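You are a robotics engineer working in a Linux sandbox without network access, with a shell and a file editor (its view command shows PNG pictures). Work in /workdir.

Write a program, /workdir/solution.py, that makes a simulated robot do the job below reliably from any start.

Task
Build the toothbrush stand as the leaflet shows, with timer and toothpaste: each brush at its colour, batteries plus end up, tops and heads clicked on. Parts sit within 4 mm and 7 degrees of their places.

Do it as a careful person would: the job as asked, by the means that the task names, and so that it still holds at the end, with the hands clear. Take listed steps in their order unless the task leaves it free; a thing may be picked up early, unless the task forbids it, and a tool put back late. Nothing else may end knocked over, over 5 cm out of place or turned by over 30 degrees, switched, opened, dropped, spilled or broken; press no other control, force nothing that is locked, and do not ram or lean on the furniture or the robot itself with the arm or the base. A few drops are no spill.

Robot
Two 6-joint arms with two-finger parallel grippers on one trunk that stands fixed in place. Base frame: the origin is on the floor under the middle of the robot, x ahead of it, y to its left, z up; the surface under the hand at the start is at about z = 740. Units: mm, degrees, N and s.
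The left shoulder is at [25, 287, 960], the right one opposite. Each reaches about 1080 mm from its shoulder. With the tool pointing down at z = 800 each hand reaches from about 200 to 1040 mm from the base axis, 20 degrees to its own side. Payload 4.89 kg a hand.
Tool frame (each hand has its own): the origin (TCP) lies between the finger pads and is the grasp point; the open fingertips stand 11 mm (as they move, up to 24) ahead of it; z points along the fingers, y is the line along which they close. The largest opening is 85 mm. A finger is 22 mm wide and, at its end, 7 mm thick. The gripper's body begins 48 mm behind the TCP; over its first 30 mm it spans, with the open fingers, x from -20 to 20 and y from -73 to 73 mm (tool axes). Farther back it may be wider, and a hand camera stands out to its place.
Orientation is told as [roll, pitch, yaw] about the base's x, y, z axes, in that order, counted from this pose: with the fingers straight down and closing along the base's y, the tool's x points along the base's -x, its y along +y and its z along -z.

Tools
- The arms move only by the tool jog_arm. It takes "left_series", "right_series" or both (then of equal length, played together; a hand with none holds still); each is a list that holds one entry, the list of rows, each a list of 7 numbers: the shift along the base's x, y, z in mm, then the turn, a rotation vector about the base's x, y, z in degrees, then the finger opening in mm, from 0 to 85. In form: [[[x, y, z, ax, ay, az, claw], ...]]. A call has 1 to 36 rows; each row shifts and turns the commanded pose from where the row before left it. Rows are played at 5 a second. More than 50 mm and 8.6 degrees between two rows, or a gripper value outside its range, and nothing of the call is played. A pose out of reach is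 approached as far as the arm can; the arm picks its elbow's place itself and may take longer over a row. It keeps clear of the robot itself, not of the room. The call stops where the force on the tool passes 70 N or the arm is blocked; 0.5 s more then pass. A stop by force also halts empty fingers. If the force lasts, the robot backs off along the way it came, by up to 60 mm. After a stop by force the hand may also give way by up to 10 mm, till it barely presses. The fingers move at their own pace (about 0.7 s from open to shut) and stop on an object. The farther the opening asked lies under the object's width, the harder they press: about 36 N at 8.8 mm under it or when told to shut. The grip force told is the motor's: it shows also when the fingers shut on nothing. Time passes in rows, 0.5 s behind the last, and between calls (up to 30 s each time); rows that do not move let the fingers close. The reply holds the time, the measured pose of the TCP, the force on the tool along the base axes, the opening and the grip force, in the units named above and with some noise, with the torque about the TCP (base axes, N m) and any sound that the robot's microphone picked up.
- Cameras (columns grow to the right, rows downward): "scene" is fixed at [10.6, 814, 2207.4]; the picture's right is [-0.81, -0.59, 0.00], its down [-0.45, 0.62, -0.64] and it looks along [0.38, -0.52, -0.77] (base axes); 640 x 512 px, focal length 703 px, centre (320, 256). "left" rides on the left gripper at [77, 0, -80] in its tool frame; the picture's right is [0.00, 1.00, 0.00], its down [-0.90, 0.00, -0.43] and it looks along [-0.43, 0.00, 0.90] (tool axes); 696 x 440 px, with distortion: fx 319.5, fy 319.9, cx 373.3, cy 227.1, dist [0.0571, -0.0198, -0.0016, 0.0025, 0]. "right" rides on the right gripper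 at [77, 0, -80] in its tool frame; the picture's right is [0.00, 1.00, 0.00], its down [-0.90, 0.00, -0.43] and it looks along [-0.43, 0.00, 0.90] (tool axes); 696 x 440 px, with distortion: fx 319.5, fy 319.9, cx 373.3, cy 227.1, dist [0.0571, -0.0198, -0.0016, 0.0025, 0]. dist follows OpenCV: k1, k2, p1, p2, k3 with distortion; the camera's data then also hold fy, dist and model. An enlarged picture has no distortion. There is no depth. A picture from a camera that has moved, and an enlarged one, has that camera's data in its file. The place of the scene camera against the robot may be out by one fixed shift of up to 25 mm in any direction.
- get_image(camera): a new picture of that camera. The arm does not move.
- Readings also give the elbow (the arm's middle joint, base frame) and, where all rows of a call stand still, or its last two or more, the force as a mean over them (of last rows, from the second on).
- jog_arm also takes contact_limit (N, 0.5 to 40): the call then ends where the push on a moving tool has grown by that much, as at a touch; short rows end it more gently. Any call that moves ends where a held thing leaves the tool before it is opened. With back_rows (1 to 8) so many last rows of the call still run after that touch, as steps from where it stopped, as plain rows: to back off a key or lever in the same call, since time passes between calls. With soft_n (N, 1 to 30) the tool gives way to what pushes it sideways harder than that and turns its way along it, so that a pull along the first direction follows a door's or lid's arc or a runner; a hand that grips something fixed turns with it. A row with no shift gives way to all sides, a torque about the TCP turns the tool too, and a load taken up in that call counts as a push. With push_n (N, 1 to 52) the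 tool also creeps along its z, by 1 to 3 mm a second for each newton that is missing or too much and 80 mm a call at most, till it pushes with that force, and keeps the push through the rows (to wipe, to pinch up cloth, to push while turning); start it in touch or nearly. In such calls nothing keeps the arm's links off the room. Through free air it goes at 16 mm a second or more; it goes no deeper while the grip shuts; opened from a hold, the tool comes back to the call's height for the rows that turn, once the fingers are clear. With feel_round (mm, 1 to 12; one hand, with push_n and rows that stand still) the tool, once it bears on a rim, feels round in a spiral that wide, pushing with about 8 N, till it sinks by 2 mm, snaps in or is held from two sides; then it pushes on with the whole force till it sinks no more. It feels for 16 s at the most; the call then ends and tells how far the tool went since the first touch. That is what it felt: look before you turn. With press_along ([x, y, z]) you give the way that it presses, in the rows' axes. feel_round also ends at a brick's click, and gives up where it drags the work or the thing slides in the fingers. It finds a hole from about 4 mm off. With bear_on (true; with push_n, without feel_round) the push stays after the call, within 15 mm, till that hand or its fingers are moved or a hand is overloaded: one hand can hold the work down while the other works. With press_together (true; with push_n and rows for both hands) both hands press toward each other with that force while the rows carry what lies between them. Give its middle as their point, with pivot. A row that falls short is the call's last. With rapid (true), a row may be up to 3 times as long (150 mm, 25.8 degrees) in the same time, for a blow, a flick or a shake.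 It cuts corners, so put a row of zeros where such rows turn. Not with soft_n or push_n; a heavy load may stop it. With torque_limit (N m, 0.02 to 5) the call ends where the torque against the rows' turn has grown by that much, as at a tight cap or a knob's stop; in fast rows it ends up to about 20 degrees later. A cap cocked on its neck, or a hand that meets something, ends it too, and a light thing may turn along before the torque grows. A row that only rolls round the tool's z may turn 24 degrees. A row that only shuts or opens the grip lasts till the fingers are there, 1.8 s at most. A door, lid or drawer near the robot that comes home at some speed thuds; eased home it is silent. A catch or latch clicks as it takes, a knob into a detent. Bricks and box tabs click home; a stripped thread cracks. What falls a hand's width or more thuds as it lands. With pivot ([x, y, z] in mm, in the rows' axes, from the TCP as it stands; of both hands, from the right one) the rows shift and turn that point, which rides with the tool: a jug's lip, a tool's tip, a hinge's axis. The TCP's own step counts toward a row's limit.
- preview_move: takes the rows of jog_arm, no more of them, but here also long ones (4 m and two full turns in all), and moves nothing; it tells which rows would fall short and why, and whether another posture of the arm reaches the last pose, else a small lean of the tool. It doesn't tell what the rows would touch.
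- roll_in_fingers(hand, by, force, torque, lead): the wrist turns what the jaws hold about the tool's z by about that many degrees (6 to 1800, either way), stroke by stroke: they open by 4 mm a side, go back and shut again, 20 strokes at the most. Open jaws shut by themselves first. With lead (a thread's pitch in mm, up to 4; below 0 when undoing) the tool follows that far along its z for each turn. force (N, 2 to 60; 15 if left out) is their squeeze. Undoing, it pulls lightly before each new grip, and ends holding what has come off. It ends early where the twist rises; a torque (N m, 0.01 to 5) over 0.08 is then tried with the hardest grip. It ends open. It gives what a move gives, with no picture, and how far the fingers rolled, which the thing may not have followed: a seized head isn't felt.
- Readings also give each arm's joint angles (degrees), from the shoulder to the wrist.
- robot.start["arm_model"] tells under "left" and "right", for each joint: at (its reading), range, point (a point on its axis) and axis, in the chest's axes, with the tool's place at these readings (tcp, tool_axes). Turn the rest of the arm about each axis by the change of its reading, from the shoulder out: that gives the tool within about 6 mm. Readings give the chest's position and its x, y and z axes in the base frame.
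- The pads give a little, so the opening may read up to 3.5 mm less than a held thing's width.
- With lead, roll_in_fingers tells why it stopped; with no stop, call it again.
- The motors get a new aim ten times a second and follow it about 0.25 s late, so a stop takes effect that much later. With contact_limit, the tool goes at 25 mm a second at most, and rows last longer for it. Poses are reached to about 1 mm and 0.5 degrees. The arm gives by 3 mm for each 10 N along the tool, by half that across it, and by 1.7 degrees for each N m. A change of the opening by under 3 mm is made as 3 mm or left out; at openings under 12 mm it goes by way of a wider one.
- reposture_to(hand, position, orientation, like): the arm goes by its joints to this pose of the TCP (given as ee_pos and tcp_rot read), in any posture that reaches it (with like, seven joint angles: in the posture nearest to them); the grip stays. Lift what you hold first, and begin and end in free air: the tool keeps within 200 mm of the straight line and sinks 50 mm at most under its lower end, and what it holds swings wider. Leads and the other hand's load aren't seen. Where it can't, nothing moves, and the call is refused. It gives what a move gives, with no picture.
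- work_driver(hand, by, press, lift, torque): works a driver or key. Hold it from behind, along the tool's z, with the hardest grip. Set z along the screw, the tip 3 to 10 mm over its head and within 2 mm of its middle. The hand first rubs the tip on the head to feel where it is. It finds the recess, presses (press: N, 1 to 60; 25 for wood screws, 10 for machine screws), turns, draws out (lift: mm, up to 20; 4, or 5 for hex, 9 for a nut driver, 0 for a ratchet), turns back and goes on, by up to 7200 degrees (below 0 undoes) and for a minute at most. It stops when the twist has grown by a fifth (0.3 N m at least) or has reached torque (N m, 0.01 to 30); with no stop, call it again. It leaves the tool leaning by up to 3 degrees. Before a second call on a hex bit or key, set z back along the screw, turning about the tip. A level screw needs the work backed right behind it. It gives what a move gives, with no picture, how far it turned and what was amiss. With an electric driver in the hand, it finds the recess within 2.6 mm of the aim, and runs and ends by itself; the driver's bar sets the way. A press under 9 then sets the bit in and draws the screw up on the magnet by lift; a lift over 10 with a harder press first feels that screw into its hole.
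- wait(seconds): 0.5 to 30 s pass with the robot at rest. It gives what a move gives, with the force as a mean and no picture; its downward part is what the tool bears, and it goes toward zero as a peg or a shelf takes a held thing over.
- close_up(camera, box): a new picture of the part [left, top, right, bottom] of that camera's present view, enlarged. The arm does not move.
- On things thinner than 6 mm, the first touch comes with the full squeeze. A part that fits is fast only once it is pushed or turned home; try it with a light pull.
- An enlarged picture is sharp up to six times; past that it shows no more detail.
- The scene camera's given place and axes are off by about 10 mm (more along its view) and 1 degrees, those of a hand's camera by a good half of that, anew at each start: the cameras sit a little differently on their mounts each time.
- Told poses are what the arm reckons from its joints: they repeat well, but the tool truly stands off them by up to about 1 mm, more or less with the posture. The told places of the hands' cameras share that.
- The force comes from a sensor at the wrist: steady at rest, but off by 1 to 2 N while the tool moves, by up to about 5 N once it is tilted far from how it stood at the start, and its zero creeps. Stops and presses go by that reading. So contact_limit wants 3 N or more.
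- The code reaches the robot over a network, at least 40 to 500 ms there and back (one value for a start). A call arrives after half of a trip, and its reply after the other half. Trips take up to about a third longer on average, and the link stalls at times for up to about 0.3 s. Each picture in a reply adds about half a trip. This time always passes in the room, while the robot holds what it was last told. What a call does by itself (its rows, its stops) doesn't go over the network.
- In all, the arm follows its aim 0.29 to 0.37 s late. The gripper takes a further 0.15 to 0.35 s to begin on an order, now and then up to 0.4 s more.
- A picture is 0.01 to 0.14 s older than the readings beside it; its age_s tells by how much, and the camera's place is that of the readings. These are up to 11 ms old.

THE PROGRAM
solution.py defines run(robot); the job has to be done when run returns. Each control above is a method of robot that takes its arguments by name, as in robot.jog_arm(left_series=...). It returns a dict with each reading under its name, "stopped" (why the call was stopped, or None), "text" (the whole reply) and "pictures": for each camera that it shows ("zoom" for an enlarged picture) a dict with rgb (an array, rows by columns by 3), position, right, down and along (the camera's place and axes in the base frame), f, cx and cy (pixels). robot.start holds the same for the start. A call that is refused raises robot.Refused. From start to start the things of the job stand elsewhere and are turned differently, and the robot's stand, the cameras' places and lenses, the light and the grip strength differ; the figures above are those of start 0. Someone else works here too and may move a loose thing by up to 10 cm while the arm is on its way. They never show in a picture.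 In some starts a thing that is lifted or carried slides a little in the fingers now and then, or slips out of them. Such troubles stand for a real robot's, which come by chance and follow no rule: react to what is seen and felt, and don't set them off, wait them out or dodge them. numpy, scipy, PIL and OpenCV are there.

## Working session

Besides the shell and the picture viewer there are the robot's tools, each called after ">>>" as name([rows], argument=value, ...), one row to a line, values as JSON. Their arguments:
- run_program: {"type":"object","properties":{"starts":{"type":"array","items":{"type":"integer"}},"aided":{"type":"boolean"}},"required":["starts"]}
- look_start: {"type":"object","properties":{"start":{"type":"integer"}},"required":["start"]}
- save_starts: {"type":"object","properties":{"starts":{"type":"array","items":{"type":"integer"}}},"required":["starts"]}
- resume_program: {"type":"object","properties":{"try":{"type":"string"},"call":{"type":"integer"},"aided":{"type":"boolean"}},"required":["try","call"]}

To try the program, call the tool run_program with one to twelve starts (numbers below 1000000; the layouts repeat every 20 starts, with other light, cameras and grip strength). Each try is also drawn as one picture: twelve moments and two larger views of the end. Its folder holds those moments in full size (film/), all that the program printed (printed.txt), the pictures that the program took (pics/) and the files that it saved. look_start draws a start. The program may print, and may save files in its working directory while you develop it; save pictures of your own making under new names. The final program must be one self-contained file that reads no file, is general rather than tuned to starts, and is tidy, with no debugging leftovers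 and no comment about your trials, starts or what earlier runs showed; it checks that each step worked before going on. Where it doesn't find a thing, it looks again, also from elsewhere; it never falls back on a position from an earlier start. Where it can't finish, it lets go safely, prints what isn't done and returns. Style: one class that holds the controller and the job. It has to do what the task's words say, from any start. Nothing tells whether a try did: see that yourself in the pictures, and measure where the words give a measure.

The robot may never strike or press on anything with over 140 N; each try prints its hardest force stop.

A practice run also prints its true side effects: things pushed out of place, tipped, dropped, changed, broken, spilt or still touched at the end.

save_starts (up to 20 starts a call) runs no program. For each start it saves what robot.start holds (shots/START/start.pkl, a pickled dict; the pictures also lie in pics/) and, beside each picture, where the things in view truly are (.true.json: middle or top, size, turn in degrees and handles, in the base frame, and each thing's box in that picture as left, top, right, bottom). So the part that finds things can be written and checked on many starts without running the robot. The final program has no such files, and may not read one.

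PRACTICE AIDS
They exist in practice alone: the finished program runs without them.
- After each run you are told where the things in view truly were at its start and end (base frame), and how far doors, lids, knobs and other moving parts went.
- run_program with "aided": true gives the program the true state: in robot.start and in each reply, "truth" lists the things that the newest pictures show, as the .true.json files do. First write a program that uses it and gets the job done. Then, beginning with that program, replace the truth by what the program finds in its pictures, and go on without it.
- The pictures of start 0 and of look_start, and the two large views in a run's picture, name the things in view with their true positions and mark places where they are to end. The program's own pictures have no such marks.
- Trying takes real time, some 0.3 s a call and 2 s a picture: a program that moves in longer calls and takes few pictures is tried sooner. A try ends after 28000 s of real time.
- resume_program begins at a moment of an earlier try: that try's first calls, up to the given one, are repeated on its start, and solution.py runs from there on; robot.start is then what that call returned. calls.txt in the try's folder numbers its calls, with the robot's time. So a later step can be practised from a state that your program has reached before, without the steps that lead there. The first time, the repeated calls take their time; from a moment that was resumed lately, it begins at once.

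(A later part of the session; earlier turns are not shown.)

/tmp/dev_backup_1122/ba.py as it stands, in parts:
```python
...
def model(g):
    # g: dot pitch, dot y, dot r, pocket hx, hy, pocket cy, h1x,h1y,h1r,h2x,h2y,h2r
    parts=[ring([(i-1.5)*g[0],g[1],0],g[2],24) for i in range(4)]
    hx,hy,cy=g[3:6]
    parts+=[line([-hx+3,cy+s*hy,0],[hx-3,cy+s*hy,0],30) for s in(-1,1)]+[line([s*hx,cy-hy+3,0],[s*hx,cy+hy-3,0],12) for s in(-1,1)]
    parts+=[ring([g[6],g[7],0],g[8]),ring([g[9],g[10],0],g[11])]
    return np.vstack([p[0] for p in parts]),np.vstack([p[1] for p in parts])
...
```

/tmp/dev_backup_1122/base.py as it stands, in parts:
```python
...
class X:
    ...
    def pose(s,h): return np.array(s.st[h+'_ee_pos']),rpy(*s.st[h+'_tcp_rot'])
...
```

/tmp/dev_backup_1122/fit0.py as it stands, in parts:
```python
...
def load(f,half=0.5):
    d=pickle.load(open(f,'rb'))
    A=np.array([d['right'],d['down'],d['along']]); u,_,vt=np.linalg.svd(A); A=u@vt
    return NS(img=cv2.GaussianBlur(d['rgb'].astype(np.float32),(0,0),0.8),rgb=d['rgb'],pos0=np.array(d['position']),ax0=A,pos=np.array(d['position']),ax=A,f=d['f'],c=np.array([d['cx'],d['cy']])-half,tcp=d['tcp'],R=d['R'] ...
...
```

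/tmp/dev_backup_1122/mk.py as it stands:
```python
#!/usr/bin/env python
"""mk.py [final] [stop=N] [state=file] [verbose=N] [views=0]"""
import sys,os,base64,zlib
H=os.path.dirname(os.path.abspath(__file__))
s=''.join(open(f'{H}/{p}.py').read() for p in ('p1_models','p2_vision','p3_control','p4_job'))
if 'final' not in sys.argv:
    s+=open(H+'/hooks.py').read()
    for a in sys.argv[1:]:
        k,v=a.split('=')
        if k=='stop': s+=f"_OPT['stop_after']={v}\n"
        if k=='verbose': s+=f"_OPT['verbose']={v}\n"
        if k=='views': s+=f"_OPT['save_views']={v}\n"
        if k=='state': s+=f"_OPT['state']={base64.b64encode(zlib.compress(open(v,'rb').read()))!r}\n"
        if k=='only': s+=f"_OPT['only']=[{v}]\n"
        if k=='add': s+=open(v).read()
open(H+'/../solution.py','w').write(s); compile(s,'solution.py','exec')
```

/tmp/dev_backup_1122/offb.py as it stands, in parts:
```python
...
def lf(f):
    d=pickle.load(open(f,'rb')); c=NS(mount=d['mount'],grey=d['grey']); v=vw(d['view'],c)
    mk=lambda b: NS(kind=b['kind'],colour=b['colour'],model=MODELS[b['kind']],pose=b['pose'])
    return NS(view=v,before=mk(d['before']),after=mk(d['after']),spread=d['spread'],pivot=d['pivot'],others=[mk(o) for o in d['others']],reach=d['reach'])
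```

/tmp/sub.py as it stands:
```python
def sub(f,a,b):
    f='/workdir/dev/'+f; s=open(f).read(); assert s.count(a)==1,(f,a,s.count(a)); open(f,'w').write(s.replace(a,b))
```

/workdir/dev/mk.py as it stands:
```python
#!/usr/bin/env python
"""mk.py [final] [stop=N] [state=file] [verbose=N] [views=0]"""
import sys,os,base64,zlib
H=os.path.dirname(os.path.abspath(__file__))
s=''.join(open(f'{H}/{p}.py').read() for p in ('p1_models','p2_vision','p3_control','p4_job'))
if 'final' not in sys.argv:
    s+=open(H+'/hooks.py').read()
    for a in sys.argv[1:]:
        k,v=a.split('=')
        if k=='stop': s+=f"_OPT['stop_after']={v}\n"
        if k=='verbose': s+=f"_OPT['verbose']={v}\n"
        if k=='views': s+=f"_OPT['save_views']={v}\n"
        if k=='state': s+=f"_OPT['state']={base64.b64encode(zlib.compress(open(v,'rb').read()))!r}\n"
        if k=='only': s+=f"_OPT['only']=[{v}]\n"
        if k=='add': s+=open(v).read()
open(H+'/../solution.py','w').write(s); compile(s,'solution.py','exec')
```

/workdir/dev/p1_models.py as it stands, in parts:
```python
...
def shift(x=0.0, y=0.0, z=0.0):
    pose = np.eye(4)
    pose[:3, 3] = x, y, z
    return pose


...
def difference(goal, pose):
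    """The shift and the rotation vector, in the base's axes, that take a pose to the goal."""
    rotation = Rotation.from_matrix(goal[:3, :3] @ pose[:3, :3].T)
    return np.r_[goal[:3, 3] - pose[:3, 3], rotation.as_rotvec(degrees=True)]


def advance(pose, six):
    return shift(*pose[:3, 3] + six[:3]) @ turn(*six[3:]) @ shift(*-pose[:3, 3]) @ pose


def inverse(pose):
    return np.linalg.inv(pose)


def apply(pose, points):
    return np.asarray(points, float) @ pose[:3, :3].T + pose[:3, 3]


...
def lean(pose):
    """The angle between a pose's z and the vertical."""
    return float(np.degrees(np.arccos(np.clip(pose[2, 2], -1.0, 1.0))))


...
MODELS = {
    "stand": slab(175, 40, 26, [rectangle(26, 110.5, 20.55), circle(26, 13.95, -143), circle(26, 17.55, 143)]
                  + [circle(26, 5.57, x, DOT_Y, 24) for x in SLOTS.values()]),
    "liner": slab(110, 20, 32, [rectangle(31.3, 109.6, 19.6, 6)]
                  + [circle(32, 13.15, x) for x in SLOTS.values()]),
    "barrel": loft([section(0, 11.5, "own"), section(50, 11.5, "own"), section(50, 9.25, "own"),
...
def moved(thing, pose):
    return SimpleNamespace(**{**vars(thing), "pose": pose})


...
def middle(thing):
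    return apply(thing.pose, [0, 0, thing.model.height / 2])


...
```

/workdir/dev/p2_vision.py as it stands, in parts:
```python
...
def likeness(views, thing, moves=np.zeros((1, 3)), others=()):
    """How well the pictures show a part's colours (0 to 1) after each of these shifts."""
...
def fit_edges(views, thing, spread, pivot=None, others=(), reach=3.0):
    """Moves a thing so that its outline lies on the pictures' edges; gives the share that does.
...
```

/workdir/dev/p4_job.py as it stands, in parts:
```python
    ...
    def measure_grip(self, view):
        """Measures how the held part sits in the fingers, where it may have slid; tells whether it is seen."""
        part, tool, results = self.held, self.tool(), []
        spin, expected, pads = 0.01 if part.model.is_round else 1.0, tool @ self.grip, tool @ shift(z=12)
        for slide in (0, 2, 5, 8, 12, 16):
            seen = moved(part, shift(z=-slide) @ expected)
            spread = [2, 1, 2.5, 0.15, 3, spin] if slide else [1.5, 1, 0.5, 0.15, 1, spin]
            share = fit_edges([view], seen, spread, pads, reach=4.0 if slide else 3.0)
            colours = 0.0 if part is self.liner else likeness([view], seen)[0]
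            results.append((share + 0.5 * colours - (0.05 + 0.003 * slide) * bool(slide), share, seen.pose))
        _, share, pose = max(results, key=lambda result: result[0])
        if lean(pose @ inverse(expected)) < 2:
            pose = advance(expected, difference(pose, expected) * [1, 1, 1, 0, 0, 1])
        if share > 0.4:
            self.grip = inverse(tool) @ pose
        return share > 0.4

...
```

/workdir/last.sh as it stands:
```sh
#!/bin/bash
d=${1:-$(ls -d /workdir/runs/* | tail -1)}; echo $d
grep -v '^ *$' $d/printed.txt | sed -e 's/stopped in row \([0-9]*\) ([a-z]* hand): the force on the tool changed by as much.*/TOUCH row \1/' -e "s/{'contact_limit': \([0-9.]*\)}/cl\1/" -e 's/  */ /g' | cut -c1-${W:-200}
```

```bash
cd /workdir; W=260 ./last.sh runs/037_start156 | sed -n '/== take paste/,$p' | head -70
```

```text
== take paste teal call 560 t 1072.2 wall 1290
 f103_confirm_paste_teal share 0.77 moved [-0.01 0.01 0. 0. -0. -0.01] at [ 478.07 -283.21 740. ] vs truth [ 0.07 -0.21 -0. ] yaw -8.1/173.0 tilt 0.0/0
 f104_grasp_paste_teal share 0.77 moved [-0.44 0.68 0.06 0.07 0.1 -0.22] at [ 477.62 -282.53 740.06] vs truth [-0.27 0.4 0.06] yaw -8.3/173.0 tilt 0.1/0
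 #569 t1093.5 r n5 d[ 0. 0. -22.88] cl8.0 -> [477.7, -283.5, 869.9] [0.0, 0.1, 171.9] F[0.9, 0.4, 0.6] o23.5/0.1 
 #570 t1095.0 r n1 d[0. 0. 0.] -> [477.7, -283.6, 869.8] [0.0, 0.0, 171.9] F[0.9, 0.3, 0.8] o6.7/44.0 
 f105_measure_grip_paste_teal share 0.50 moved [ 0.11 0.72 0.24 -0.42 -0.35 0.04] at [ 734.35 -163.53 848.04] vs truth [0.65 1.23 0.04] yaw -70.9/108.0 tilt 1.0/1
 grip True [ 1.17 -0.5 126.33] axis [ 0. 0. -57.3] x [57.3 -0.22 0. ] colour 0.26
 f106_measure_both_stand_None share 0.88 moved [ 0.32 0.65 -0.05 0. -0. 0.12] at [687.27 -27.46 738.91] vs truth [ 0.27 0.54 -1.09] yaw -70.9/-71.0 tilt 0.0/0
 #575 t1107.9 r n17 d[ 0. 0. -27.84] cl8.0 -> [733.5, -161.5, 875.7] [-0.2, 0.5, 109.1] F[1.0, -0.4, 1.3] o6.7/44.1 TOUCH row 17
 #576 t1110.1 r n15 d[ 0. 0. -14.46] cl12.0 -> [734.1, -162.2, 875.6] [0.0, 0.2, 109.1] F[1.2, -0.4, 1.0] o6.7/44.5 TOUCH row 8
the paste: it did not go in
 f107_measure_grip_paste_teal share 0.59 moved [-0.31 0.25 0.18 -0.28 -0.15 -0.61] at [ 732.8 -162.38 847.44] vs truth [-0.3 -0.95 3.44] yaw -71.8/108.0 tilt 0.4/0
 grip True [ 0.83 -0.29 126.16] axis [ 0. 0. -57.3] x [57.3 0.39 0. ] colour 0.21
 f108_measure_both_stand_None share 0.88 moved [-0.05 -0.37 -0.01 0. 0. -0.15] at [687.22 -27.83 738.9 ] vs truth [ 0.22 0.17 -1.1 ] yaw -71.0/-71.0 tilt 0.0/0
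 #583 t1122.1 r n17 d[ 0. 0. -28.01] cl8.0 -> [733.0, -162.6, 875.5] [-0.2, -0.2, 109.3] F[0.9, 0.0, 1.5] o6.7/44.3 TOUCH row 16
 #584 t1124.3 r n15 d[ 0. 0. -14.44] cl12.0 -> [733.2, -162.6, 875.5] [-0.3, -0.2, 109.3] F[1.1, 0.2, 2.1] o6.7/44.5 TOUCH row 8
the paste: it did not go in
 f109_measure_grip_paste_teal share 0.74 moved [-0.61 0.37 -0.01 0.19 0.64 0.07] at [ 607.53 -187.26 790.43] vs truth [-0.76 -0.78 3.42] yaw 169.1/-11.0 tilt 0.8/1
 grip True [ 1.5 -0.03 126.17] axis [ 0. 0. -57.3] x [57.3 0.32 0. ] colour 0.56
 #590 t1137.8 r n17 d[ 0. 0. -24.87] cl4.0 -> [608.7, -187.5, 869.9] [0.3, 0.1, -10.6] F[0.6, -0.4, 0.9] o6.7/44.3 TOUCH row 7
 #591 t1139.1 r n1 d[0. 0. 0.] -> [608.7, -187.6, 869.9] [0.3, 0.1, -10.6] F[0.3, 0.1, 1.2] o22.8/0.1 
 found past tea 608,-186
== take paste teal call 601 t 1153.8 wall 1398
 f110_confirm_paste_teal share 0.73 moved [-0.01 0. 0. 0. -0. -0. ] at [ 607.3 -185.87 738.96] vs truth [-0.7 0.13 -1.04] yaw -12.3/-11.0 tilt 0.0/0
 f111_grasp_paste_teal share 0.79 moved [ 0.32 -0.05 0.07 0. -0.12 0.12] at [ 607.62 -185.93 739.03] vs truth [-0.51 0.07 -0.97] yaw -12.2/-11.0 tilt 0.1/0
 #608 t1168.1 r n5 d[ 0. 0. -22.99] cl8.0 -> [607.3, -185.8, 868.9] [0.1, -0.1, 167.6] F[0.1, 0.5, 0.5] o23.3/0.1 
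 #609 t1169.4 r n1 d[0. 0. 0.] -> [607.3, -185.8, 868.9] [0.0, -0.1, 167.6] F[0.0, 0.7, 0.9] o7.2/45.0 
 f112_measure_grip_paste_teal share 0.57 moved [ 0.28 0.23 0.2 -0.51 -0.23 -0.37] at [ 734.5 -162.85 847.75] vs truth [ 0.13 0.75 -1.25] yaw -71.3/-72.0 tilt 0.7/0
 grip True [ 0.12 -0.26 129.75] axis [ -0.1 0. -57.3] x [57.3 0.32 -0.1 ] colour 0.25
 f113_measure_both_stand_None share 0.88 moved [-0.14 0.15 -0.03 0. 0. 0.03] at [687.08 -27.67 738.87] vs truth [ 0.08 0.33 -1.13] yaw -71.0/-71.0 tilt 0.0/0
 #617 t1186.1 r n17 d[ 0. 0. -27.93] cl8.0 -> [733.9, -163.0, 874.9] [0.0, 0.0, 109.2] F[-0.8, -0.5, 7.0] o7.2/45.0 
 INSERT paste teal left 0.3 False
 #618 t1187.8 r n1 d[0. 0. 0.] -> [733.9, -163.0, 874.9] [0.0, 0.0, 109.2] F[0.6, -0.4, 1.0] o16.8/0.1 
 f114_is_in_place_paste_teal share 0.68 moved [ 0.38 -0.06 -0. -0. 0. 0.03] at [ 734.01 -162.95 744.87] vs truth [ 0.01 1.05 -1.13] yaw -71.0/-72.0 tilt 0.0/0
 f115_is_in_place_head_red share 0.61 moved [1.36 1.14 0. 0. 0. 2.03] at [661.83 50.43 864.21] vs truth [ 2.83 1.43 -0.79] yaw -69.0/-71.0 tilt 0.0/0
 f116_is_in_place_head_yellow share 0.67 moved [0.79 0.37 0. 0. 0. 3.4 ] at [679.57 -1.41 864.23] vs truth [ 2.57 0.59 -0.77] yaw -67.6/-70.0 tilt 0.0/0
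 f117_is_in_place_head_green share 0.70 moved [ 1.9 1.2 0. -0. -0. -1.23] at [697.82 -53.29 864.19] 
 f118_is_in_place_head_blue share 0.70 moved [ 1.24 0.69 0. -0. -0. 0.2 ] at [ 715.03 -106.2 864.19] 
 f119_is_in_place_timer_orange share 0.76 moved [-0.18 -0.23 -0. 0. -0. 0. ] at [640.35 107.31 744.87] vs truth [ 0.35 0.31 -0.63] yaw -71.0/158.0 tilt 0.0/0
 f120_is_in_place_paste_teal share 0.70 moved [ 0.86 -0.57 0. -0. -0. -0.82] at [ 734.48 -163.45 744.87] vs truth [ 0.48 0.55 -1.13] yaw -71.8/-72.0 tilt 0.0/0
The stand is complete.
wall 1456 
```

```bash
cd /workdir/dev; cat /tmp/h.py | head -60; cat > /tmp/t32.py <<'E'
import os
os.environ['OMP_NUM_THREADS']=os.environ['OPENBLAS_NUM_THREADS']='1'
exec(open('/tmp/h.py').read())
out=[]
for kind in sys.argv[1:]:
  rows=[]
  for d in sorted(glob.glob('/workdir/runs/03[2-7]_*')):
    if d.endswith('140') and '037' in d: continue
    txt=open(d+'/printed.txt').read()
    for f in sorted(glob.glob(d+f'/f*_measure_grip_{kind}_*.pkl')):
        x=lf(f); T=x.view.tool
        if lean(x.before.pose)>15: continue
        tag=os.path.basename(f)[:-4]; l=[l for l in txt.split('\n') if tag in l][0]
        if 'vs truth' not in l: continue
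        v=np.array(l.split('vs truth [')[1].split(']')[0].split(),float); true_mid=middle(x.after)-v
        if np.abs(true_mid-middle(x.before)).max()>30: continue
        spin=0.01 if x.before.model.is_round else 1; res={}
        for key,slide,sp in [('a',0,[1.5,1,.5,.15,1,spin]),('b',0,[1.5,1,1.5,.15,1,spin])]+[(s,s,[2,1,2.5,.15,3,spin]) for s in (-3,2,5,8,12,16)]:
            t=moved(x.before,shift(z=-slide)@x.before.pose); q=fit_edges([x.view],t,sp,x.pivot,reach=4.0 if slide else 3.0)
            c=0 if kind=='liner' else likeness([x.view],t)[0]
            res[key]=(q,c,t.pose)
        rows.append((d[-12:]+' '+tag[:4],x.before.pose,T,true_mid,res))
  pickle.dump(rows,open(f'/tmp/gg_{kind}.pkl','wb')); print(kind,len(rows),flush=True)
E
(python /tmp/t32.py paste timer head liner & python /tmp/t32.py top barrel battery; wait)
```

```text
exec(open('/workdir/dev/offb.py').read().replace("os.path.dirname(os.path.abspath(__file__))","'/workdir/dev'"))
paste 19
timer 16
top 66
head 31
liner 24
barrel 112
battery 74
```

```bash
cd /workdir/dev; cat > /tmp/t33.py <<'E'
exec(open('/tmp/h.py').read())
def pick(before,res,zero,slides,down,pen=0.05):
    r=[]
    for k in (zero,)+slides:
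        q,c,p=res[k]; s=0 if k==zero else k
        if s>0 and down is not None and p[2,3]>before[2,3]-down: continue
        r.append((q+.5*c-(pen+.003*abs(s))*bool(s),q,p))
    _,q,p=max(r,key=lambda r:r[0])
    if lean(p@inverse(before))<2: p=advance(before,difference(p,before)*[1,1,1,0,0,1])
    return p
for kind in 'liner barrel battery top head timer paste'.split():
    rows=pickle.load(open(f'/tmp/gg_{kind}.pkl','rb')); h=MODELS[kind].height/2
    print(kind,len(rows))
    for nm,args in [('old',('a',(2,5,8,12,16),None)),('a down',('a',(2,5,8,12,16),1)),('b down',('b',(2,5,8,12,16),1)),('b down 5',('b',(5,8,12,16),1)),('b',('b',(2,5,8,12,16),None)),('b-3',('b',(-3,2,5,8,12,16),1)),('a-3',('a',(-3,2,5,8,12,16),1))]:
        E=np.array([T[:3,:3].T@(apply(pick(b,res,*args),[0,0,h])-tm) for n,b,T,tm,res in rows])
        med=np.median(E,0); D=E-med
        print('   %-9s'%nm,'med',med,'rms',np.sqrt((D**2).mean(0)),'max',np.abs(D).max(0),'n>2:',(np.abs(D[:,2])>2).sum(),'x>1.2',(np.abs(D[:,0])>1.2).sum())
E
python /tmp/t33.py
```

```text
liner 24
   old       med [-0.2   0.03 -0.1 ] rms [0.46 0.44 0.7 ] max [1.28 1.03 1.74] n>2: 0 x>1.2 1
   a down    med [-0.2   0.03 -0.1 ] rms [0.46 0.44 0.7 ] max [1.28 1.03 1.74] n>2: 0 x>1.2 1
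   b down    med [-0.19  0.03 -0.12] rms [0.47 0.45 0.75] max [1.3  1.03 1.92] n>2: 0 x>1.2 1
   b down 5  med [-0.19  0.03 -0.12] rms [0.47 0.45 0.75] max [1.3  1.03 1.92] n>2: 0 x>1.2 1
   b         med [-0.19  0.03 -0.12] rms [0.47 0.45 0.75] max [1.3  1.03 1.92] n>2: 0 x>1.2 1
   b-3       med [-0.19  0.03 -0.12] rms [0.47 0.45 0.75] max [1.3  1.03 1.92] n>2: 0 x>1.2 1
   a-3       med [-0.2   0.03 -0.1 ] rms [0.46 0.44 0.7 ] max [1.28 1.03 1.74] n>2: 0 x>1.2 1
barrel 112
   old       med [-0.56 -0.04 -0.07] rms [1.32 0.49 1.7 ] max [6.21 1.71 8.6 ] n>2: 7 x>1.2 17
   a down    med [-0.56 -0.04 -0.07] rms [1.32 0.49 1.7 ] max [6.21 1.71 8.6 ] n>2: 7 x>1.2 17
   b down    med [-0.55 -0.02 -0.15] rms [1.31 0.49 1.7 ] max [6.26 1.66 8.52] n>2: 7 x>1.2 13
   b down 5  med [-0.58 -0.02 -0.13] rms [1.35 0.49 1.85] max [6.28 1.66 8.52] n>2: 9 x>1.2 14
   b         med [-0.55 -0.02 -0.15] rms [1.31 0.49 1.7 ] max [6.26 1.66 8.52] n>2: 7 x>1.2 13
   b-3       med [-0.55 -0.02 -0.15] rms [1.3  0.49 1.83] max [6.26 1.66 8.52] n>2: 8 x>1.2 12
   a-3       med [-0.55 -0.04 -0.11] rms [1.32 0.49 1.83] max [6.2  1.71 8.56] n>2: 8 x>1.2 17
battery 74
   old       med [-0.27  0.06  0.1 ] rms [0.47 0.4  0.57] max [1.69 0.93 3.23] n>2: 1 x>1.2 1
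   a down    med [-0.27  0.06  0.08] rms [0.48 0.4  0.55] max [1.69 0.93 3.25] n>2: 1 x>1.2 1
   b down    med [-0.06  0.03 -0.28] rms [0.43 0.41 0.49] max [1.48 0.98 2.29] n>2: 1 x>1.2 1
   b down 5  med [-0.06  0.03 -0.28] rms [0.43 0.41 0.49] max [1.48 0.98 2.29] n>2: 1 x>1.2 1
   b         med [-0.07  0.03 -0.22] rms [0.43 0.4  0.51] max [1.47 0.94 2.22] n>2: 1 x>1.2 1
   b-3       med [-0.07  0.03 -0.25] rms [0.42 0.41 0.54] max [1.47 1.12 2.26] n>2: 1 x>1.2 1
   a-3       med [-0.27  0.06  0.08] rms [0.48 0.4  0.63] max [1.69 0.93 3.25] n>2: 2 x>1.2 1
top 66
   old       med [ 0.04 -0.22  0.22] rms [0.52 0.38 0.43] max [1.34 0.93 1.01] n>2: 0 x>1.2 4
   a down    med [ 0.04 -0.22  0.22] rms [0.52 0.38 0.43] max [1.34 0.93 1.01] n>2: 0 x>1.2 4
   b down    med [-0.01 -0.22  0.26] rms [0.49 0.38 0.54] max [1.33 0.94 1.6 ] n>2: 0 x>1.2 1
   b down 5  med [-0.01 -0.22  0.26] rms [0.49 0.38 0.54] max [1.33 0.94 1.6 ] n>2: 0 x>1.2 1
   b         med [-0.01 -0.22  0.26] rms [0.49 0.39 0.54] max [1.33 0.94 1.6 ] n>2: 0 x>1.2 1
   b-3       med [-0.01 -0.22  0.26] rms [0.49 0.39 0.54] max [1.33 0.94 1.6 ] n>2: 0 x>1.2 1
   a-3       med [ 0.04 -0.22  0.22] rms [0.52 0.38 0.43] max [1.34 0.93 1.01] n>2: 0 x>1.2 4
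head 31
   old       med [-2.18 -0.12  0.05] rms [1.8  0.38 0.69] max [5.15 1.09 2.53] n>2: 1 x>1.2 6
   a down    med [-2.18 -0.12  0.04] rms [1.8  0.38 0.69] max [5.15 1.09 2.54] n>2: 1 x>1.2 6
   b down    med [-2.44 -0.11  0.  ] rms [1.89 0.38 0.73] max [5.2  1.1  1.75] n>2: 0 x>1.2 6
   b down 5  med [-2.44 -0.11  0.  ] rms [1.89 0.38 0.73] max [5.2  1.1  1.75] n>2: 0 x>1.2 6
   b         med [-2.44 -0.11  0.  ] rms [1.89 0.38 0.73] max [5.2  1.1  1.75] n>2: 0 x>1.2 6
   b-3       med [-2.17 -0.1  -0.14] rms [1.77 0.39 0.96] max [4.93 1.11 2.36] n>2: 2 x>1.2 5
   a-3       med [-2.08 -0.11 -0.  ] rms [1.76 0.39 0.93] max [5.06 1.11 2.59] n>2: 3 x>1.2 4
timer 16
   old       med [-0.36  0.27  0.45] rms [1.36 0.4  1.44] max [2.96 0.9  3.08] n>2: 4 x>1.2 5
   a down    med [-0.36  0.27  0.45] rms [1.36 0.4  1.44] max [2.96 0.9  3.08] n>2: 4 x>1.2 5
   b down    med [-0.61  0.07  1.33] rms [1.02 0.46 0.82] max [2.57 1.11 1.81] n>2: 0 x>1.2 5
   b down 5  med [-0.61  0.07  1.29] rms [1.02 0.46 0.81] max [2.57 1.11 1.85] n>2: 0 x>1.2 5
   b         med [-0.61  0.07  1.33] rms [1.02 0.46 0.82] max [2.57 1.11 1.81] n>2: 0 x>1.2 5
   b-3       med [-0.61  0.07  1.33] rms [1.02 0.46 0.82] max [2.57 1.11 1.81] n>2: 0 x>1.2 5
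   a-3       med [-0.36  0.27  0.45] rms [1.35 0.41 1.41] max [2.96 0.9  3.08] n>2: 4 x>1.2 5
paste 19
   old       med [-0.09 -0.1  -0.19] rms [0.74 0.61 1.42] max [1.63 1.34 3.25] n>2: 3 x>1.2 3
   a down    med [-0.26 -0.08 -0.05] rms [0.77 0.64 1.19] max [1.81 1.31 3.39] n>2: 2 x>1.2 4
   b down    med [ 0.09 -0.09 -1.16] rms [0.69 0.62 1.12] max [1.35 1.33 3.08] n>2: 1 x>1.2 3
   b down 5  med [ 0.09 -0.09 -1.16] rms [0.69 0.62 1.12] max [1.35 1.33 3.08] n>2: 1 x>1.2 3
   b         med [ 0.13 -0.1  -1.16] rms [0.67 0.61 1.21] max [1.31 1.34 3.08] n>2: 2 x>1.2 2
   b-3       med [ 0.2  -0.09 -1.44] rms [1.08 0.58 1.82] max [3.63 1.33 4.68] n>2: 5 x>1.2 4
   a-3       med [ 0.34 -0.1  -2.06] rms [1.09 0.57 1.99] max [3.49 1.31 4.06] n>2: 6 x>1.2 3
```

```bash
cd /workdir/dev; cat >> /tmp/t33.py <<'E'
print()
for kind in ('barrel','timer','paste','battery'):
  rows=pickle.load(open(f'/tmp/gg_{kind}.pkl','rb')); h=MODELS[kind].height/2
  for n,b,T,tm,res in rows:
    e=T[:3,:3].T@(apply(pick(b,res,'b',(2,5,8,12,16),1),[0,0,h])-tm)
    if abs(e[2])>2 or abs(e[0])>1.8: print(kind,n,e,'lean tool %.0f'%lean(T),'true-before',T[:3,:3].T@(tm-apply(b,[0,0,h])),{k:round(v[0]+.5*float(v[1]),2) for k,v in res.items()})
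E
python /tmp/t33.py | sed -n '/^$/,$p'
```

```text
barrel 033_start136 f013 [-4.94 -0.02 -2.17] lean tool 140 true-before [ 4.48 -0.12  3.46] {'a': 0.61, 'b': 0.64, -3: 0.59, 2: 0.63, 5: 0.62, 8: 0.65, 12: 0.15, 16: 0.2}
barrel 033_start136 f016 [-2.29 -0.17 -0.46] lean tool 180 true-before [ 1.99 -0.1   0.3 ] {'a': 0.89, 'b': 0.88, -3: 1.05, 2: 0.93, 5: 0.89, 8: 0.84, 12: 0.7, 16: 0.66}
barrel 033_start136 f026 [ 2.03 -0.17 -5.22] lean tool 180 true-before [-5.55  0.02 12.84] {'a': 0.8, 'b': 0.81, -3: 0.85, 2: 0.87, 5: 0.92, 8: 0.93, 12: 0.91, 16: 0.8}
barrel 033_start136 f028 [ 2.28  0.11 -4.94] lean tool 176 true-before [-2.6  -0.11  5.19] {'a': 1.04, 'b': 1.03, -3: 1.08, 2: 0.98, 5: 0.88, 8: 0.92, 12: 0.9, 16: 0.83}
barrel 033_start136 f030 [ 2.16 -0.07 -5.57] lean tool 176 true-before [-2.1   0.09  5.67] {'a': 0.92, 'b': 0.92, -3: 0.93, 2: 0.92, 5: 0.91, 8: 0.91, 12: 0.89, 16: 0.92}
barrel 033_start136 f041 [ 5.6  -0.32 -8.67] lean tool 180 true-before [-5.97 -0.22 11.96] {'a': 0.75, 'b': 0.76, -3: 0.79, 2: 0.98, 5: 0.92, 8: 0.82, 12: 0.74, 16: 0.74}
barrel 033_start136 f043 [ 5.57 -1.   -8.65] lean tool 174 true-before [-5.39  0.98  8.48] {'a': 1.06, 'b': 1.06, -3: 1.05, 2: 1.06, 5: 1.0, 8: 0.92, 12: 0.89, 16: 0.69}
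barrel 033_start136 f045 [ 5.71 -0.66 -8.38] lean tool 174 true-before [-4.92  0.78  8.27] {'a': 0.91, 'b': 0.91, -3: 0.93, 2: 0.92, 5: 0.94, 8: 0.9, 12: 0.89, 16: 0.9}
timer 035_start149 f096 [-0.8  -0.25  2.12] lean tool 180 true-before [ 0.41  0.27 -0.2 ] {'a': 1.09, 'b': 1.1, -3: 1.01, 2: 1.11, 5: 1.11, 8: 0.86, 12: 0.84, 16: 0.8}
timer 037_start144 f096 [-2.03  0.56  2.88] lean tool 180 true-before [-0.89 -0.59  0.  ] {'a': 1.16, 'b': 1.29, -3: 1.3, 2: 1.27, 5: 1.27, 8: 0.94, 12: 0.93, 16: 0.73}
timer 037_start146 f093 [-2.4   1.18  0.78] lean tool 180 true-before [-0.01 -0.49  0.2 ] {'a': 1.13, 'b': 1.1, -3: 1.13, 2: 1.14, 5: 1.12, 8: 0.88, 12: 0.76, 16: 0.72}
timer 037_start156 f100 [-3.18  0.29  3.14] lean tool 180 true-before [ 0.09  0.03 -0.4 ] {'a': 1.0, 'b': 1.17, -3: 1.0, 2: 1.17, 5: 1.17, 8: 0.75, 12: 0.72, 16: 0.67}
paste 037_start156 f105 [ 0.45 -1.03 -2.45] lean tool 180 true-before [-0.23  0.88 -0.19] {'a': 0.63, 'b': 0.63, -3: 0.71, 2: 0.72, 5: 0.61, 8: 0.57, 12: 0.56, 16: 0.56}
paste 037_start156 f107 [ 1.41  0.55 -4.25] lean tool 180 true-before [-1.47 -0.33  3.26] {'a': 0.69, 'b': 0.71, -3: 0.69, 2: 0.71, 5: 0.69, 8: 0.68, 12: 0.62, 16: 0.55}
paste 037_start156 f109 [ 1.11 -0.85 -2.98] lean tool 180 true-before [-0.64  1.08  3.44] {'a': 1.02, 'b': 1.01, -3: 1.07, 2: 1.03, 5: 1.07, 8: 1.05, 12: 0.93, 16: 0.94}
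battery 035_start159 f040 [-0.95 -0.64  2.01] lean tool 180 true-before [-0.22  0.47 -0.05] {'a': 1.32, 'b': 1.28, -3: 1.28, 2: 1.32, 5: 1.35, 8: 1.06, 12: 0.77, 16: 0.83}
```

```bash
cd /workdir/dev; cat /workdir/dev/offb.py | head -50; cat > /tmp/t34.py <<'E'
exec(open('/tmp/h.py').read())
for kind in ('timer','paste'):
  rows=pickle.load(open(f'/tmp/gg_{kind}.pkl','rb')); h=MODELS[kind].height/2
  for n,b,T,tm,res in rows:
    f=lambda p:(T[:3,:3].T@(apply(p,[0,0,h])-tm))[[0,2]]
    print(kind,n,'prior',f(b),' '.join('%s:%.2f%s'%(k,res[k][0]+.5*res[k][1],f(res[k][2])) for k in ('a','b',2,5)))
E
python /tmp/t34.py
```

```text
"""offline builder from a saved state: b = builder(statefile or dict)"""
import pickle,glob,json,sys,time,os
H=os.path.dirname(os.path.abspath(__file__))
exec(''.join(open(f'{H}/{p}.py').read() for p in ('p1_models','p2_vision','p3_control','p4_job')))
np.set_printoptions(precision=2,suppress=True,linewidth=200)
NS=SimpleNamespace
def builder(st):
    if isinstance(st,str): st=pickle.load(open(st,'rb'))
    st['readings']={**st['readings']}
    robot=NS(start={**st['readings'],'arm_model':st['arms'],'pictures':{h:p|dict(rgb=np.zeros((440,696,3),np.uint8)) for h,p in st['pics'].items()}},Refused=KeyError)
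    s=StandBuilder(robot)
    for h in HANDS: vars(s.cameras[h]).update(st['cams'][h])
    for t,(pose,fitted) in zip([s.stand,*s.parts],st['things']): t.pose,t.fitted=pose,fitted
    vars(s).update(st['rest']); s.held=next((t for t,h in zip(s.parts,st['held']) if h),None)
    return s
def vw(d,c):
    T=np.eye(4); T[:3,:3]=d['R']; T[:3,3]=d['tcp']; return make_view(d,T,d['opening'],c)
def lsearch(f):
    d=pickle.load(open(f,'rb')); b=builder(d['state']); b.scenery=[vw(v,b.cameras[v['hand']]) for v in d['state'].get('scenery',[])]
    return b,[vw(v,b.cameras[v['hand']]) for v in d['views']],[b.parts[i] for i in d['wanted']],d['truth']
def draw(v,things,z=1,others=()):
    im=cv2.resize(v.rgb[...,::-1],None,fx=z,fy=z,interpolation=cv2.INTER_CUBIC)
    for t in things:
        if t.pose is None: continue
        for q in project(v,outline(v,t,others)[0]):
            cv2.circle(im,tuple(np.round(((q+.5)*z-.5)*16).astype(int)),10,(255,0,255),-1,cv2.LINE_AA,4)
    return im
def lf(f):
    d=pickle.load(open(f,'rb')); c=NS(mount=d['mount'],grey=d['grey']); v=vw(d['view'],c)
    mk=lambda b: NS(kind=b['kind'],colour=b['colour'],model=MODELS[b['kind']],pose=b['pose'])
    return NS(view=v,before=mk(d['before']),after=mk(d['after']),spread=d['spread'],pivot=d['pivot'],others=[mk(o) for o in d['others']],reach=d['reach'])
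timer 032_start118 f101 prior [-0.31  0.4 ] a:1.01[-0.21  0.7 ] b:1.10[-0.72  1.66] 2:1.13[-2.43  2.87] 5:1.12[-0.99  2.1 ]
timer 032_start121 f103 prior [ 0.01 -0.  ] a:1.02[-0.1   0.39] b:1.09[-0.84  1.4 ] 2:1.13[-2.57  2.76] 5:1.13[-2.75  2.98]
timer 032_start122 f113 prior [-0.21 -0.5 ] a:1.06[-0.18 -0.4 ] b:1.11[-1.08  1.33] 2:1.11[-1.28  1.69] 5:1.12[-1.4   1.87]
timer 032_start123 f103 prior [-0.38 -0.1 ] a:1.09[-0.39  0.34] b:1.17[-0.92  1.25] 2:1.11[-1.14  1.76] 5:1.12[-1.23  1.86]
timer 032_start128 f105 prior [0.28 0.3 ] a:1.13[-0.1   0.64] b:1.17[-0.48  1.33] 2:1.16[-2.75  3.34] 5:1.19[-0.96  2.09]
timer 033_start133 f057 prior [0.52 0.89] a:0.87[0.62 0.73] b:0.90[0.78 0.45] 2:0.87[1.05 0.04] 5:0.86[1.05 0.07]
timer 033_start133 f060 prior [ 0.36 -0.1 ] a:1.13[0.43 0.07] b:1.13[0.26 0.71] 2:1.18[-0.38  1.51] 5:1.16[-0.63  1.87]
timer 035_start145 f105 prior [1.25 0.  ] a:1.02[1.6  0.52] b:1.10[0.63 1.91] 2:1.05[-0.59  2.81] 5:1.14[0.41 2.25]
timer 035_start149 f096 prior [-0.41  0.2 ] a:1.09[-0.48  0.19] b:1.10[-1.31  2.12] 2:1.11[-3.33  3.44] 5:1.11[-1.67  2.79]
timer 035_start151 f097 prior [ 0.16 -0.7 ] a:1.08[-0.37 -0.45] b:1.04[-0.55 -0.21] 2:1.09[-2.35  0.95] 5:0.65[-0.75  8.16]
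timer 035_start153 f097 prior [-0.55 -0.  ] a:1.06[-0.78  0.32] b:1.04[-1.39  1.16] 2:1.11[-1.87  1.86] 5:1.09[-1.98  2.  ]
timer 037_start144 f096 prior [ 0.89 -0.  ] a:1.16[-0.07  0.41] b:1.29[-1.38  2.89] 2:1.27[-1.56  3.14] 5:1.27[-1.6   3.22]
timer 037_start146 f093 prior [ 0.01 -0.2 ] a:1.13[-1.61  0.17] b:1.10[-2.07  0.78] 2:1.14[-2.26  1.01] 5:1.12[-2.37  1.12]
timer 037_start147 f095 prior [-0.19 -0.5 ] a:1.12[-0.13  0.07] b:1.16[-0.88  1.1 ] 2:1.16[-3.04  2.8 ] 5:1.16[-3.17  3.  ]
timer 037_start156 f100 prior [-0.09  0.4 ] a:1.00[-0.73  0.5 ] b:1.17[-2.71  3.14] 2:1.17[-2.97  3.53] 5:1.17[-3.03  3.61]
timer 037_start159 f109 prior [-0.26  0.29] a:1.13[-0.41  0.55] b:1.14[-0.79  1.11] 2:1.16[-1.21  1.75] 5:1.16[-1.29  1.88]
paste 032_start118 f106 prior [-0.6  -0.09] a:0.63[-0.91 -0.12] b:0.67[-0.91 -0.31] 2:0.70[-2.11  0.02] 5:0.63[-1.78  3.11]
paste 032_start121 f108 prior [0.27 0.1 ] a:0.86[-0.36  0.02] b:0.86[-0.18 -0.46] 2:0.85[-0.67  0.15] 5:0.85[-0.96  1.35]
paste 032_start122 f118 prior [-0.07  0.  ] a:0.76[-0.92 -0.3 ] b:0.81[-0.68 -1.83] 2:0.87[-1.22 -1.52] 5:0.81[-1.46 -0.78]
paste 032_start123 f108 prior [-0.78  0.3 ] a:0.62[-1.58  0.03] b:0.69[-1.19 -1.63] 2:0.73[-1.73 -1.43] 5:0.57[-0.7   4.55]
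paste 032_start128 f110 prior [-0.83  0.09] a:0.85[-1.88 -0.19] b:0.85[-1.52 -1.3 ] 2:0.75[-2.15  0.86] 5:0.76[-1.84  1.89]
paste 033_start133 f067 prior [1.6  0.05] a:1.01[ 1.06 -0.59] b:1.01[ 0.94 -0.5 ] 2:1.03[-0.5   0.59] 5:1.02[-1.96  1.7 ]
paste 033_start133 f070 prior [-0.02  0.4 ] a:0.63[-0.27  0.4 ] b:0.64[-0.33  0.01] 2:0.60[-0.56  1.53] 5:0.64[-1.49  5.56]
paste 035_start145 f110 prior [-1.46  0.89] a:0.79[-1.81  0.77] b:0.81[-1.85 -0.22] 2:0.88[-2.7  -0.15] 5:0.81[-2.9   1.29]
paste 035_start149 f101 prior [-0.65  0.09] a:0.67[-0.9  -0.03] b:0.73[-0.89 -1.6 ] 2:0.72[-1.35 -0.92] 5:0.65[-0.37  4.86]
paste 035_start151 f102 prior [-0.58  0.4 ] a:0.85[-1.34  0.17] b:0.86[-1.09 -1.26] 2:0.85[-1.67 -1.07] 5:0.87[-2.05  0.29]
paste 035_start153 f102 prior [-0.55 -0.4 ] a:0.92[-0.9  -0.49] b:0.88[-1.05 -0.97] 2:0.86[-1.38 -1.71] 5:0.87[-2.19  0.27]
paste 037_start144 f101 prior [-0.03  0.1 ] a:0.80[-0.96 -0.1 ] b:0.83[-0.72 -1.43] 2:0.84[0.01 2.08] 5:0.80[-0.57  4.  ]
paste 037_start146 f098 prior [ 0.37 -0.5 ] a:0.82[-0.63 -0.61] b:0.84[-0.4  -1.16] 2:0.82[-1.07 -0.29] 5:0.76[-0.15  3.06]
paste 037_start147 f100 prior [-0.34 -0.41] a:0.82[-0.91 -0.52] b:0.82[-0.82 -1.15] 2:0.83[-1.5  -0.92] 5:0.85[-1.54  0.9 ]
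paste 037_start156 f105 prior [0.23 0.19] a:0.63[-0.95 -0.04] b:0.63[-0.22 -2.44] 2:0.72[-0.47 -3.25] 5:0.61[-1.48  4.23]
paste 037_start156 f107 prior [ 1.47 -3.26] a:0.69[ 0.81 -3.44] b:0.71[ 1.12 -4.25] 2:0.71[ 0.59 -3.98] 5:0.69[ 0.21 -2.92]
paste 037_start156 f109 prior [ 0.64 -3.44] a:1.02[ 0.61 -3.42] b:1.01[ 0.56 -2.98] 2:1.03[-0.3 -1.3] 5:1.07[-0.53  0.16]
paste 037_start156 f112 prior [0.04 1.44] a:0.70[-0.67  1.25] b:0.66[-0.32  0.35] 2:0.72[-0.76  0.68] 5:0.70[-1.4   2.61]
paste 037_start159 f114 prior [-0.68  0.5 ] a:0.83[-0.22  0.35] b:0.86[-0.96 -0.86] 2:0.94[-1.82 -1.01] 5:0.89[-2.08  0.1 ]
```

View /workdir/runs/037_start156/f100_measure_grip_timer_orange.jpg

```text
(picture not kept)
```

```bash
cd /workdir/dev; cat > /tmp/t35.py <<'E'
exec(open('/tmp/h.py').read())
import re
for d in sorted(glob.glob('/workdir/runs/0[23]*_*')):
    if not os.path.exists(d+'/printed.txt') or d.endswith('136'): continue
    txt=open(d+'/printed.txt').read()
    for f in sorted(glob.glob(d+f'/f*_measure_grip_*.pkl')):
        tag=os.path.basename(f)[:-4]; l=[l for l in txt.split('\n') if tag in l]
        if not l or 'vs truth' not in l[0]: continue
        l=l[0]; x=pickle.load(open(f,'rb')); h=MODELS[x['before']['kind']].height/2
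        v=np.array(l.split('vs truth [')[1].split(']')[0].split(),float); tm=apply(x['after']['pose'],[0,0,h])-v
        e=x['view']['R'].T@(tm-apply(x['before']['pose'],[0,0,h]))
        if 1.5<abs(e[2])<30 and np.abs(e).max()<30: print(d[-12:],tag[:4],tag[18:],e,'tilt',l.split('tilt')[-1],'tool',round(lean(np.pad(x['view']['R'],(0,1)))))
E
python /tmp/t35.py
```

```text
020_start101 f005 paste_teal [ 3.99 -0.56  6.01] tilt  2.2/1 tool 180
s/028_start0 f004 liner_None [-0.49  0.66  4.37] tilt  1.6/0 tool 180
028_start104 f012 barrel_yellow [-0.99  0.12 -2.61] tilt  0.4/0 tool 180
/028_start19 f087 head_red [-4.25 -0.36  1.59] tilt  0.4/0 tool 180
/028_start19 f098 head_yellow [1.22 0.35 1.76] tilt  0.3/0 tool 180
033_start133 f025 battery_purple [-1.9   0.07 -1.79] tilt  1.8/4 tool 129
033_start133 f043 head_red [ 0.99 -0.42 -2.55] tilt  0.3/0 tool 132
034_start129 f025 barrel_yellow [-6.26  0.41  4.41] tilt  0.5/5 tool 120
034_start129 f050 barrel_blue [ 6.05 -0.59 -1.56] tilt  0.2/1 tool 135
034_start133 f034 barrel_green [-2.51 -0.57  1.95] tilt  0.9/1 tool 124
035_start145 f002 liner_None [ 0.24 -0.52  3.69] tilt  1.5/0 tool 180
035_start153 f017 barrel_green [-0.11  0.13 -1.9 ] tilt  0.2/0 tool 180
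037_start140 f006 liner_None [ 0.27 -0.09  1.94] tilt  0.6/1 tool 180
037_start140 f011 liner_None [-0.08  1.12  1.84] tilt  0.3/0 tool 180
037_start140 f050 battery_purple [ 0.07 -0.88  2.79] tilt  0.5/0 tool 180
037_start144 f002 liner_None [-1.21 -1.    2.4 ] tilt  1.1/0 tool 180
037_start144 f076 head_red [2.49 0.55 2.03] tilt  0.2/1 tool 179
037_start156 f107 paste_teal [-1.47 -0.33  3.26] tilt  0.4/0 tool 180
037_start156 f109 paste_teal [-0.64  1.08  3.44] tilt  0.8/1 tool 180
```

```bash
cd /workdir/dev; sed -e 's/\[2,1,2.5,.15,3,spin\]/[.2,1,2.5,.15,1.5,spin]/' -e 's/gg_/gh_/' -e "s/03\[2-7\]_\*')):/03[2-7]_*')+glob.glob('\/workdir\/runs\/02[08]_*')):/" -e "s/if d.endswith('140') and '037' in d: continue/if d.endswith(('140','136')): continue/" -e "s/(-3,2,5,8,12,16)/(-3,3,6,9,12,16)/" /tmp/t32.py > /tmp/t36.py; (python /tmp/t36.py paste timer head liner battery & python /tmp/t36.py top barrel ; wait) 2>&1 | tail; cat > /tmp/t37.py <<'E'
exec(open('/tmp/t33.py').read().split('for kind')[0])
S=(3,6,9,12,16)
for kind in 'liner barrel battery top head timer paste'.split():
    rows=pickle.load(open(f'/tmp/gh_{kind}.pkl','rb')); h=MODELS[kind].height/2
    rows=[r for r in rows if lean(r[2])>170]
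    print(kind,len(rows))
    for nm,args in [('prior',None),('a only',('a',(),None)),('a down',('a',S,1.5)),('a down .1',('a',S,1.5,.1)),('b down',('b',S,1.5)),('b down .1',('b',S,1.5,.1)),('a-3',('a',(-3,)+S,1.5))]:
        E=np.array([T[:3,:3].T@(apply(pick(b,res,*args) if args else b,[0,0,h])-tm) for n,b,T,tm,res in rows])
        med=np.median(E,0); D=E-med*(kind=='head')
        print('   %-9s'%nm,'med',med,'rms',np.sqrt((D**2).mean(0)),'max',np.abs(D).max(0),'z>2:',(np.abs(D[:,2])>2).sum(),'x>1.2',(np.abs(D[:,0])>1.2).sum())
E
python /tmp/t37.py
```

```text
paste 31
timer 30
top 81
head 42
liner 27
barrel 111
battery 91
liner 27
   prior     med [-0.27 -0.1  -0.1 ] rms [0.6  0.47 1.23] max [1.82 1.   4.37] z>2: 3 x>1.2 2
   a only    med [ 0.06 -0.16 -0.18] rms [1.04 0.52 1.06] max [3.28 1.13 3.1 ] z>2: 2 x>1.2 3
   a down    med [ 0.03 -0.03 -0.11] rms [0.5  0.49 0.73] max [1.15 1.03 1.84] z>2: 0 x>1.2 0
   a down .1 med [ 0.03 -0.03 -0.11] rms [0.5  0.49 0.73] max [1.15 1.03 1.84] z>2: 0 x>1.2 0
   b down    med [ 0.05 -0.02 -0.14] rms [0.51 0.49 0.78] max [1.14 1.03 2.04] z>2: 1 x>1.2 0
   b down .1 med [ 0.05 -0.02 -0.14] rms [0.51 0.49 0.78] max [1.14 1.03 2.04] z>2: 1 x>1.2 0
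   a-3       med [ 0.03 -0.03 -0.11] rms [0.5  0.49 0.73] max [1.16 1.04 1.84] z>2: 0 x>1.2 0
barrel 99
   prior     med [0.02 0.06 0.01] rms [0.56 0.55 0.49] max [1.71 2.01 2.61] z>2: 1 x>1.2 4
   a only    med [-0.58  0.05  0.03] rms [0.84 0.46 0.47] max [1.95 1.67 2.31] z>2: 1 x>1.2 17
   a down    med [-0.58  0.05  0.03] rms [0.84 0.46 0.47] max [1.95 1.67 2.31] z>2: 1 x>1.2 17
   a down .1 med [-0.58  0.05  0.03] rms [0.84 0.46 0.47] max [1.95 1.67 2.31] z>2: 1 x>1.2 17
   b down    med [-0.6   0.04 -0.07] rms [0.78 0.46 0.53] max [1.73 1.63 1.4 ] z>2: 0 x>1.2 14
   b down .1 med [-0.6   0.04 -0.07] rms [0.78 0.46 0.53] max [1.73 1.63 1.4 ] z>2: 0 x>1.2 14
   a-3       med [-0.58  0.05  0.03] rms [0.84 0.46 0.47] max [1.95 1.67 2.31] z>2: 1 x>1.2 17
battery 86
   prior     med [-0.04  0.03  0.15] rms [0.48 0.47 0.41] max [2.01 1.19 1.17] z>2: 0 x>1.2 1
   a only    med [-0.24  0.07  0.07] rms [0.59 0.41 0.39] max [1.96 0.99 1.19] z>2: 0 x>1.2 4
   a down    med [-0.24  0.07  0.07] rms [0.59 0.41 0.39] max [1.96 0.99 1.19] z>2: 0 x>1.2 4
   a down .1 med [-0.24  0.07  0.07] rms [0.59 0.41 0.39] max [1.96 0.99 1.19] z>2: 0 x>1.2 4
   b down    med [-0.05  0.05 -0.3 ] rms [0.49 0.4  0.52] max [1.89 1.01 1.29] z>2: 0 x>1.2 2
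   b down .1 med [-0.05  0.05 -0.3 ] rms [0.49 0.4  0.52] max [1.89 1.01 1.29] z>2: 0 x>1.2 2
   a-3       med [-0.23  0.07  0.05] rms [0.58 0.4  0.43] max [1.96 0.99 1.37] z>2: 0 x>1.2 4
top 42
   prior     med [0.18 0.06 0.1 ] rms [0.52 0.54 0.42] max [1.21 1.9  1.  ] z>2: 0 x>1.2 1
   a only    med [ 0.07 -0.21  0.12] rms [0.56 0.42 0.41] max [1.49 1.07 0.97] z>2: 0 x>1.2 3
   a down    med [ 0.07 -0.21  0.12] rms [0.56 0.42 0.41] max [1.49 1.07 0.97] z>2: 0 x>1.2 3
   a down .1 med [ 0.07 -0.21  0.12] rms [0.56 0.42 0.41] max [1.49 1.07 0.97] z>2: 0 x>1.2 3
   b down    med [ 0.14 -0.22  0.04] rms [0.52 0.42 0.49] max [1.51 1.07 1.58] z>2: 0 x>1.2 1
   b down .1 med [ 0.14 -0.22  0.04] rms [0.52 0.42 0.49] max [1.51 1.07 1.58] z>2: 0 x>1.2 1
   a-3       med [ 0.07 -0.21  0.12] rms [0.56 0.42 0.41] max [1.49 1.07 0.97] z>2: 0 x>1.2 3
head 41
   prior     med [-2.21  0.08  0.  ] rms [1.92 0.52 0.63] max [6.46 1.39 2.03] z>2: 1 x>1.2 7
   a only    med [-2.18 -0.03  0.  ] rms [1.91 0.43 0.6 ] max [6.59 1.18 1.74] z>2: 0 x>1.2 8
   a down    med [-2.18 -0.03  0.  ] rms [1.91 0.43 0.6 ] max [6.59 1.18 1.74] z>2: 0 x>1.2 8
   a down .1 med [-2.18 -0.03  0.  ] rms [1.91 0.43 0.6 ] max [6.59 1.18 1.74] z>2: 0 x>1.2 8
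   b down    med [-2.44 -0.02 -0.  ] rms [1.97 0.43 0.7 ] max [6.66 1.18 1.65] z>2: 0 x>1.2 9
   b down .1 med [-2.44 -0.02 -0.  ] rms [1.97 0.43 0.7 ] max [6.66 1.18 1.65] z>2: 0 x>1.2 9
   a-3       med [-2.12 -0.03 -0.02] rms [1.87 0.43 0.83] max [6.53 1.18 2.34] z>2: 2 x>1.2 6
timer 29
   prior     med [ 0. -0.  0.] rms [0.47 0.39 0.36] max [1.25 0.81 0.84] z>2: 0 x>1.2 1
   a only    med [-0.25  0.09  0.4 ] rms [0.79 0.46 0.53] max [2.16 1.17 1.19] z>2: 0 x>1.2 5
   a down    med [-0.25  0.09  0.4 ] rms [0.79 0.46 0.53] max [2.16 1.17 1.19] z>2: 0 x>1.2 5
   a down .1 med [-0.25  0.09  0.4 ] rms [0.79 0.46 0.53] max [2.16 1.17 1.19] z>2: 0 x>1.2 5
   b down    med [-0.59  0.15  1.53] rms [1.14 0.46 1.68] max [3.18 1.18 3.16] z>2: 6 x>1.2 6
   b down .1 med [-0.59  0.15  1.53] rms [1.14 0.46 1.68] max [3.18 1.18 3.16] z>2: 6 x>1.2 6
   a-3       med [-0.34  0.09  0.4 ] rms [0.95 0.47 0.53] max [2.16 1.17 1.19] z>2: 0 x>1.2 7
paste 30
   prior     med [-0.56 -0.18  0.1 ] rms [2.21 0.57 1.48] max [5.49 1.36 6.01] z>2: 3 x>1.2 10
   a only    med [-0.24 -0.13 -0.05] rms [0.73 0.58 1.46] max [2.27 1.23 5.9 ] z>2: 3 x>1.2 4
   a down    med [-0.25 -0.13 -0.05] rms [0.74 0.59 1.14] max [2.27 1.23 3.44] z>2: 3 x>1.2 4
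   a down .1 med [-0.24 -0.13 -0.05] rms [0.73 0.58 1.46] max [2.27 1.23 5.9 ] z>2: 3 x>1.2 4
   b down    med [ 0.09 -0.18 -1.01] rms [0.57 0.58 1.68] max [1.41 1.23 4.67] z>2: 5 x>1.2 2
   b down .1 med [ 0.09 -0.18 -1.01] rms [0.57 0.58 1.68] max [1.41 1.23 4.67] z>2: 5 x>1.2 2
   a-3       med [-0.12 -0.14 -0.15] rms [0.85 0.56 2.24] max [2.4  1.23 6.25] z>2: 8 x>1.2 5
```

```bash
cd /workdir/dev; cat /tmp/sub.py; python - <<'E'
exec(open('/tmp/sub.py').read())
sub('p4_job.py','''        for slide in (0, 2, 5, 8, 12, 16):
            seen = moved(part, shift(z=-slide) @ expected)
            spread = [2, 1, 2.5, 0.15, 3, spin] if slide else [1.5, 1, 0.5, 0.15, 1, spin]
            share = fit_edges([view], seen, spread, pads, reach=4.0 if slide else 3.0)
            colours = 0.0 if part is self.liner else likeness([view], seen)[0]
            results.append((share + 0.5 * colours - (0.05 + 0.003 * slide) * bool(slide), share, seen.pose))
''','''        creep = 1.5 if part.kind in ("barrel", "battery", "top") else 0.5
        for slide in (0, 3, 6, 9, 12, 16):
            seen = moved(part, shift(z=-slide) @ expected)
            spread = [0.2, 1, 2.5, 0.15, 2, spin] if slide else [1.5, 1, creep, 0.15, 1, spin]
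            share = fit_edges([view], seen, spread, pads, reach=4.0 if slide else 3.0)
            colours = 0.0 if part is self.liner else likeness([view], seen)[0]
            if not slide or seen.pose[2, 3] < expected[2, 3] - 1.5:
                results.append((share + 0.5 * colours - (0.05 + 0.003 * slide) * bool(slide), share, seen.pose))
''')
E
python mk.py && echo ok
```

```text
def sub(f,a,b):
    f='/workdir/dev/'+f; s=open(f).read(); assert s.count(a)==1,(f,a,s.count(a)); open(f,'w').write(s.replace(a,b))
ok
```

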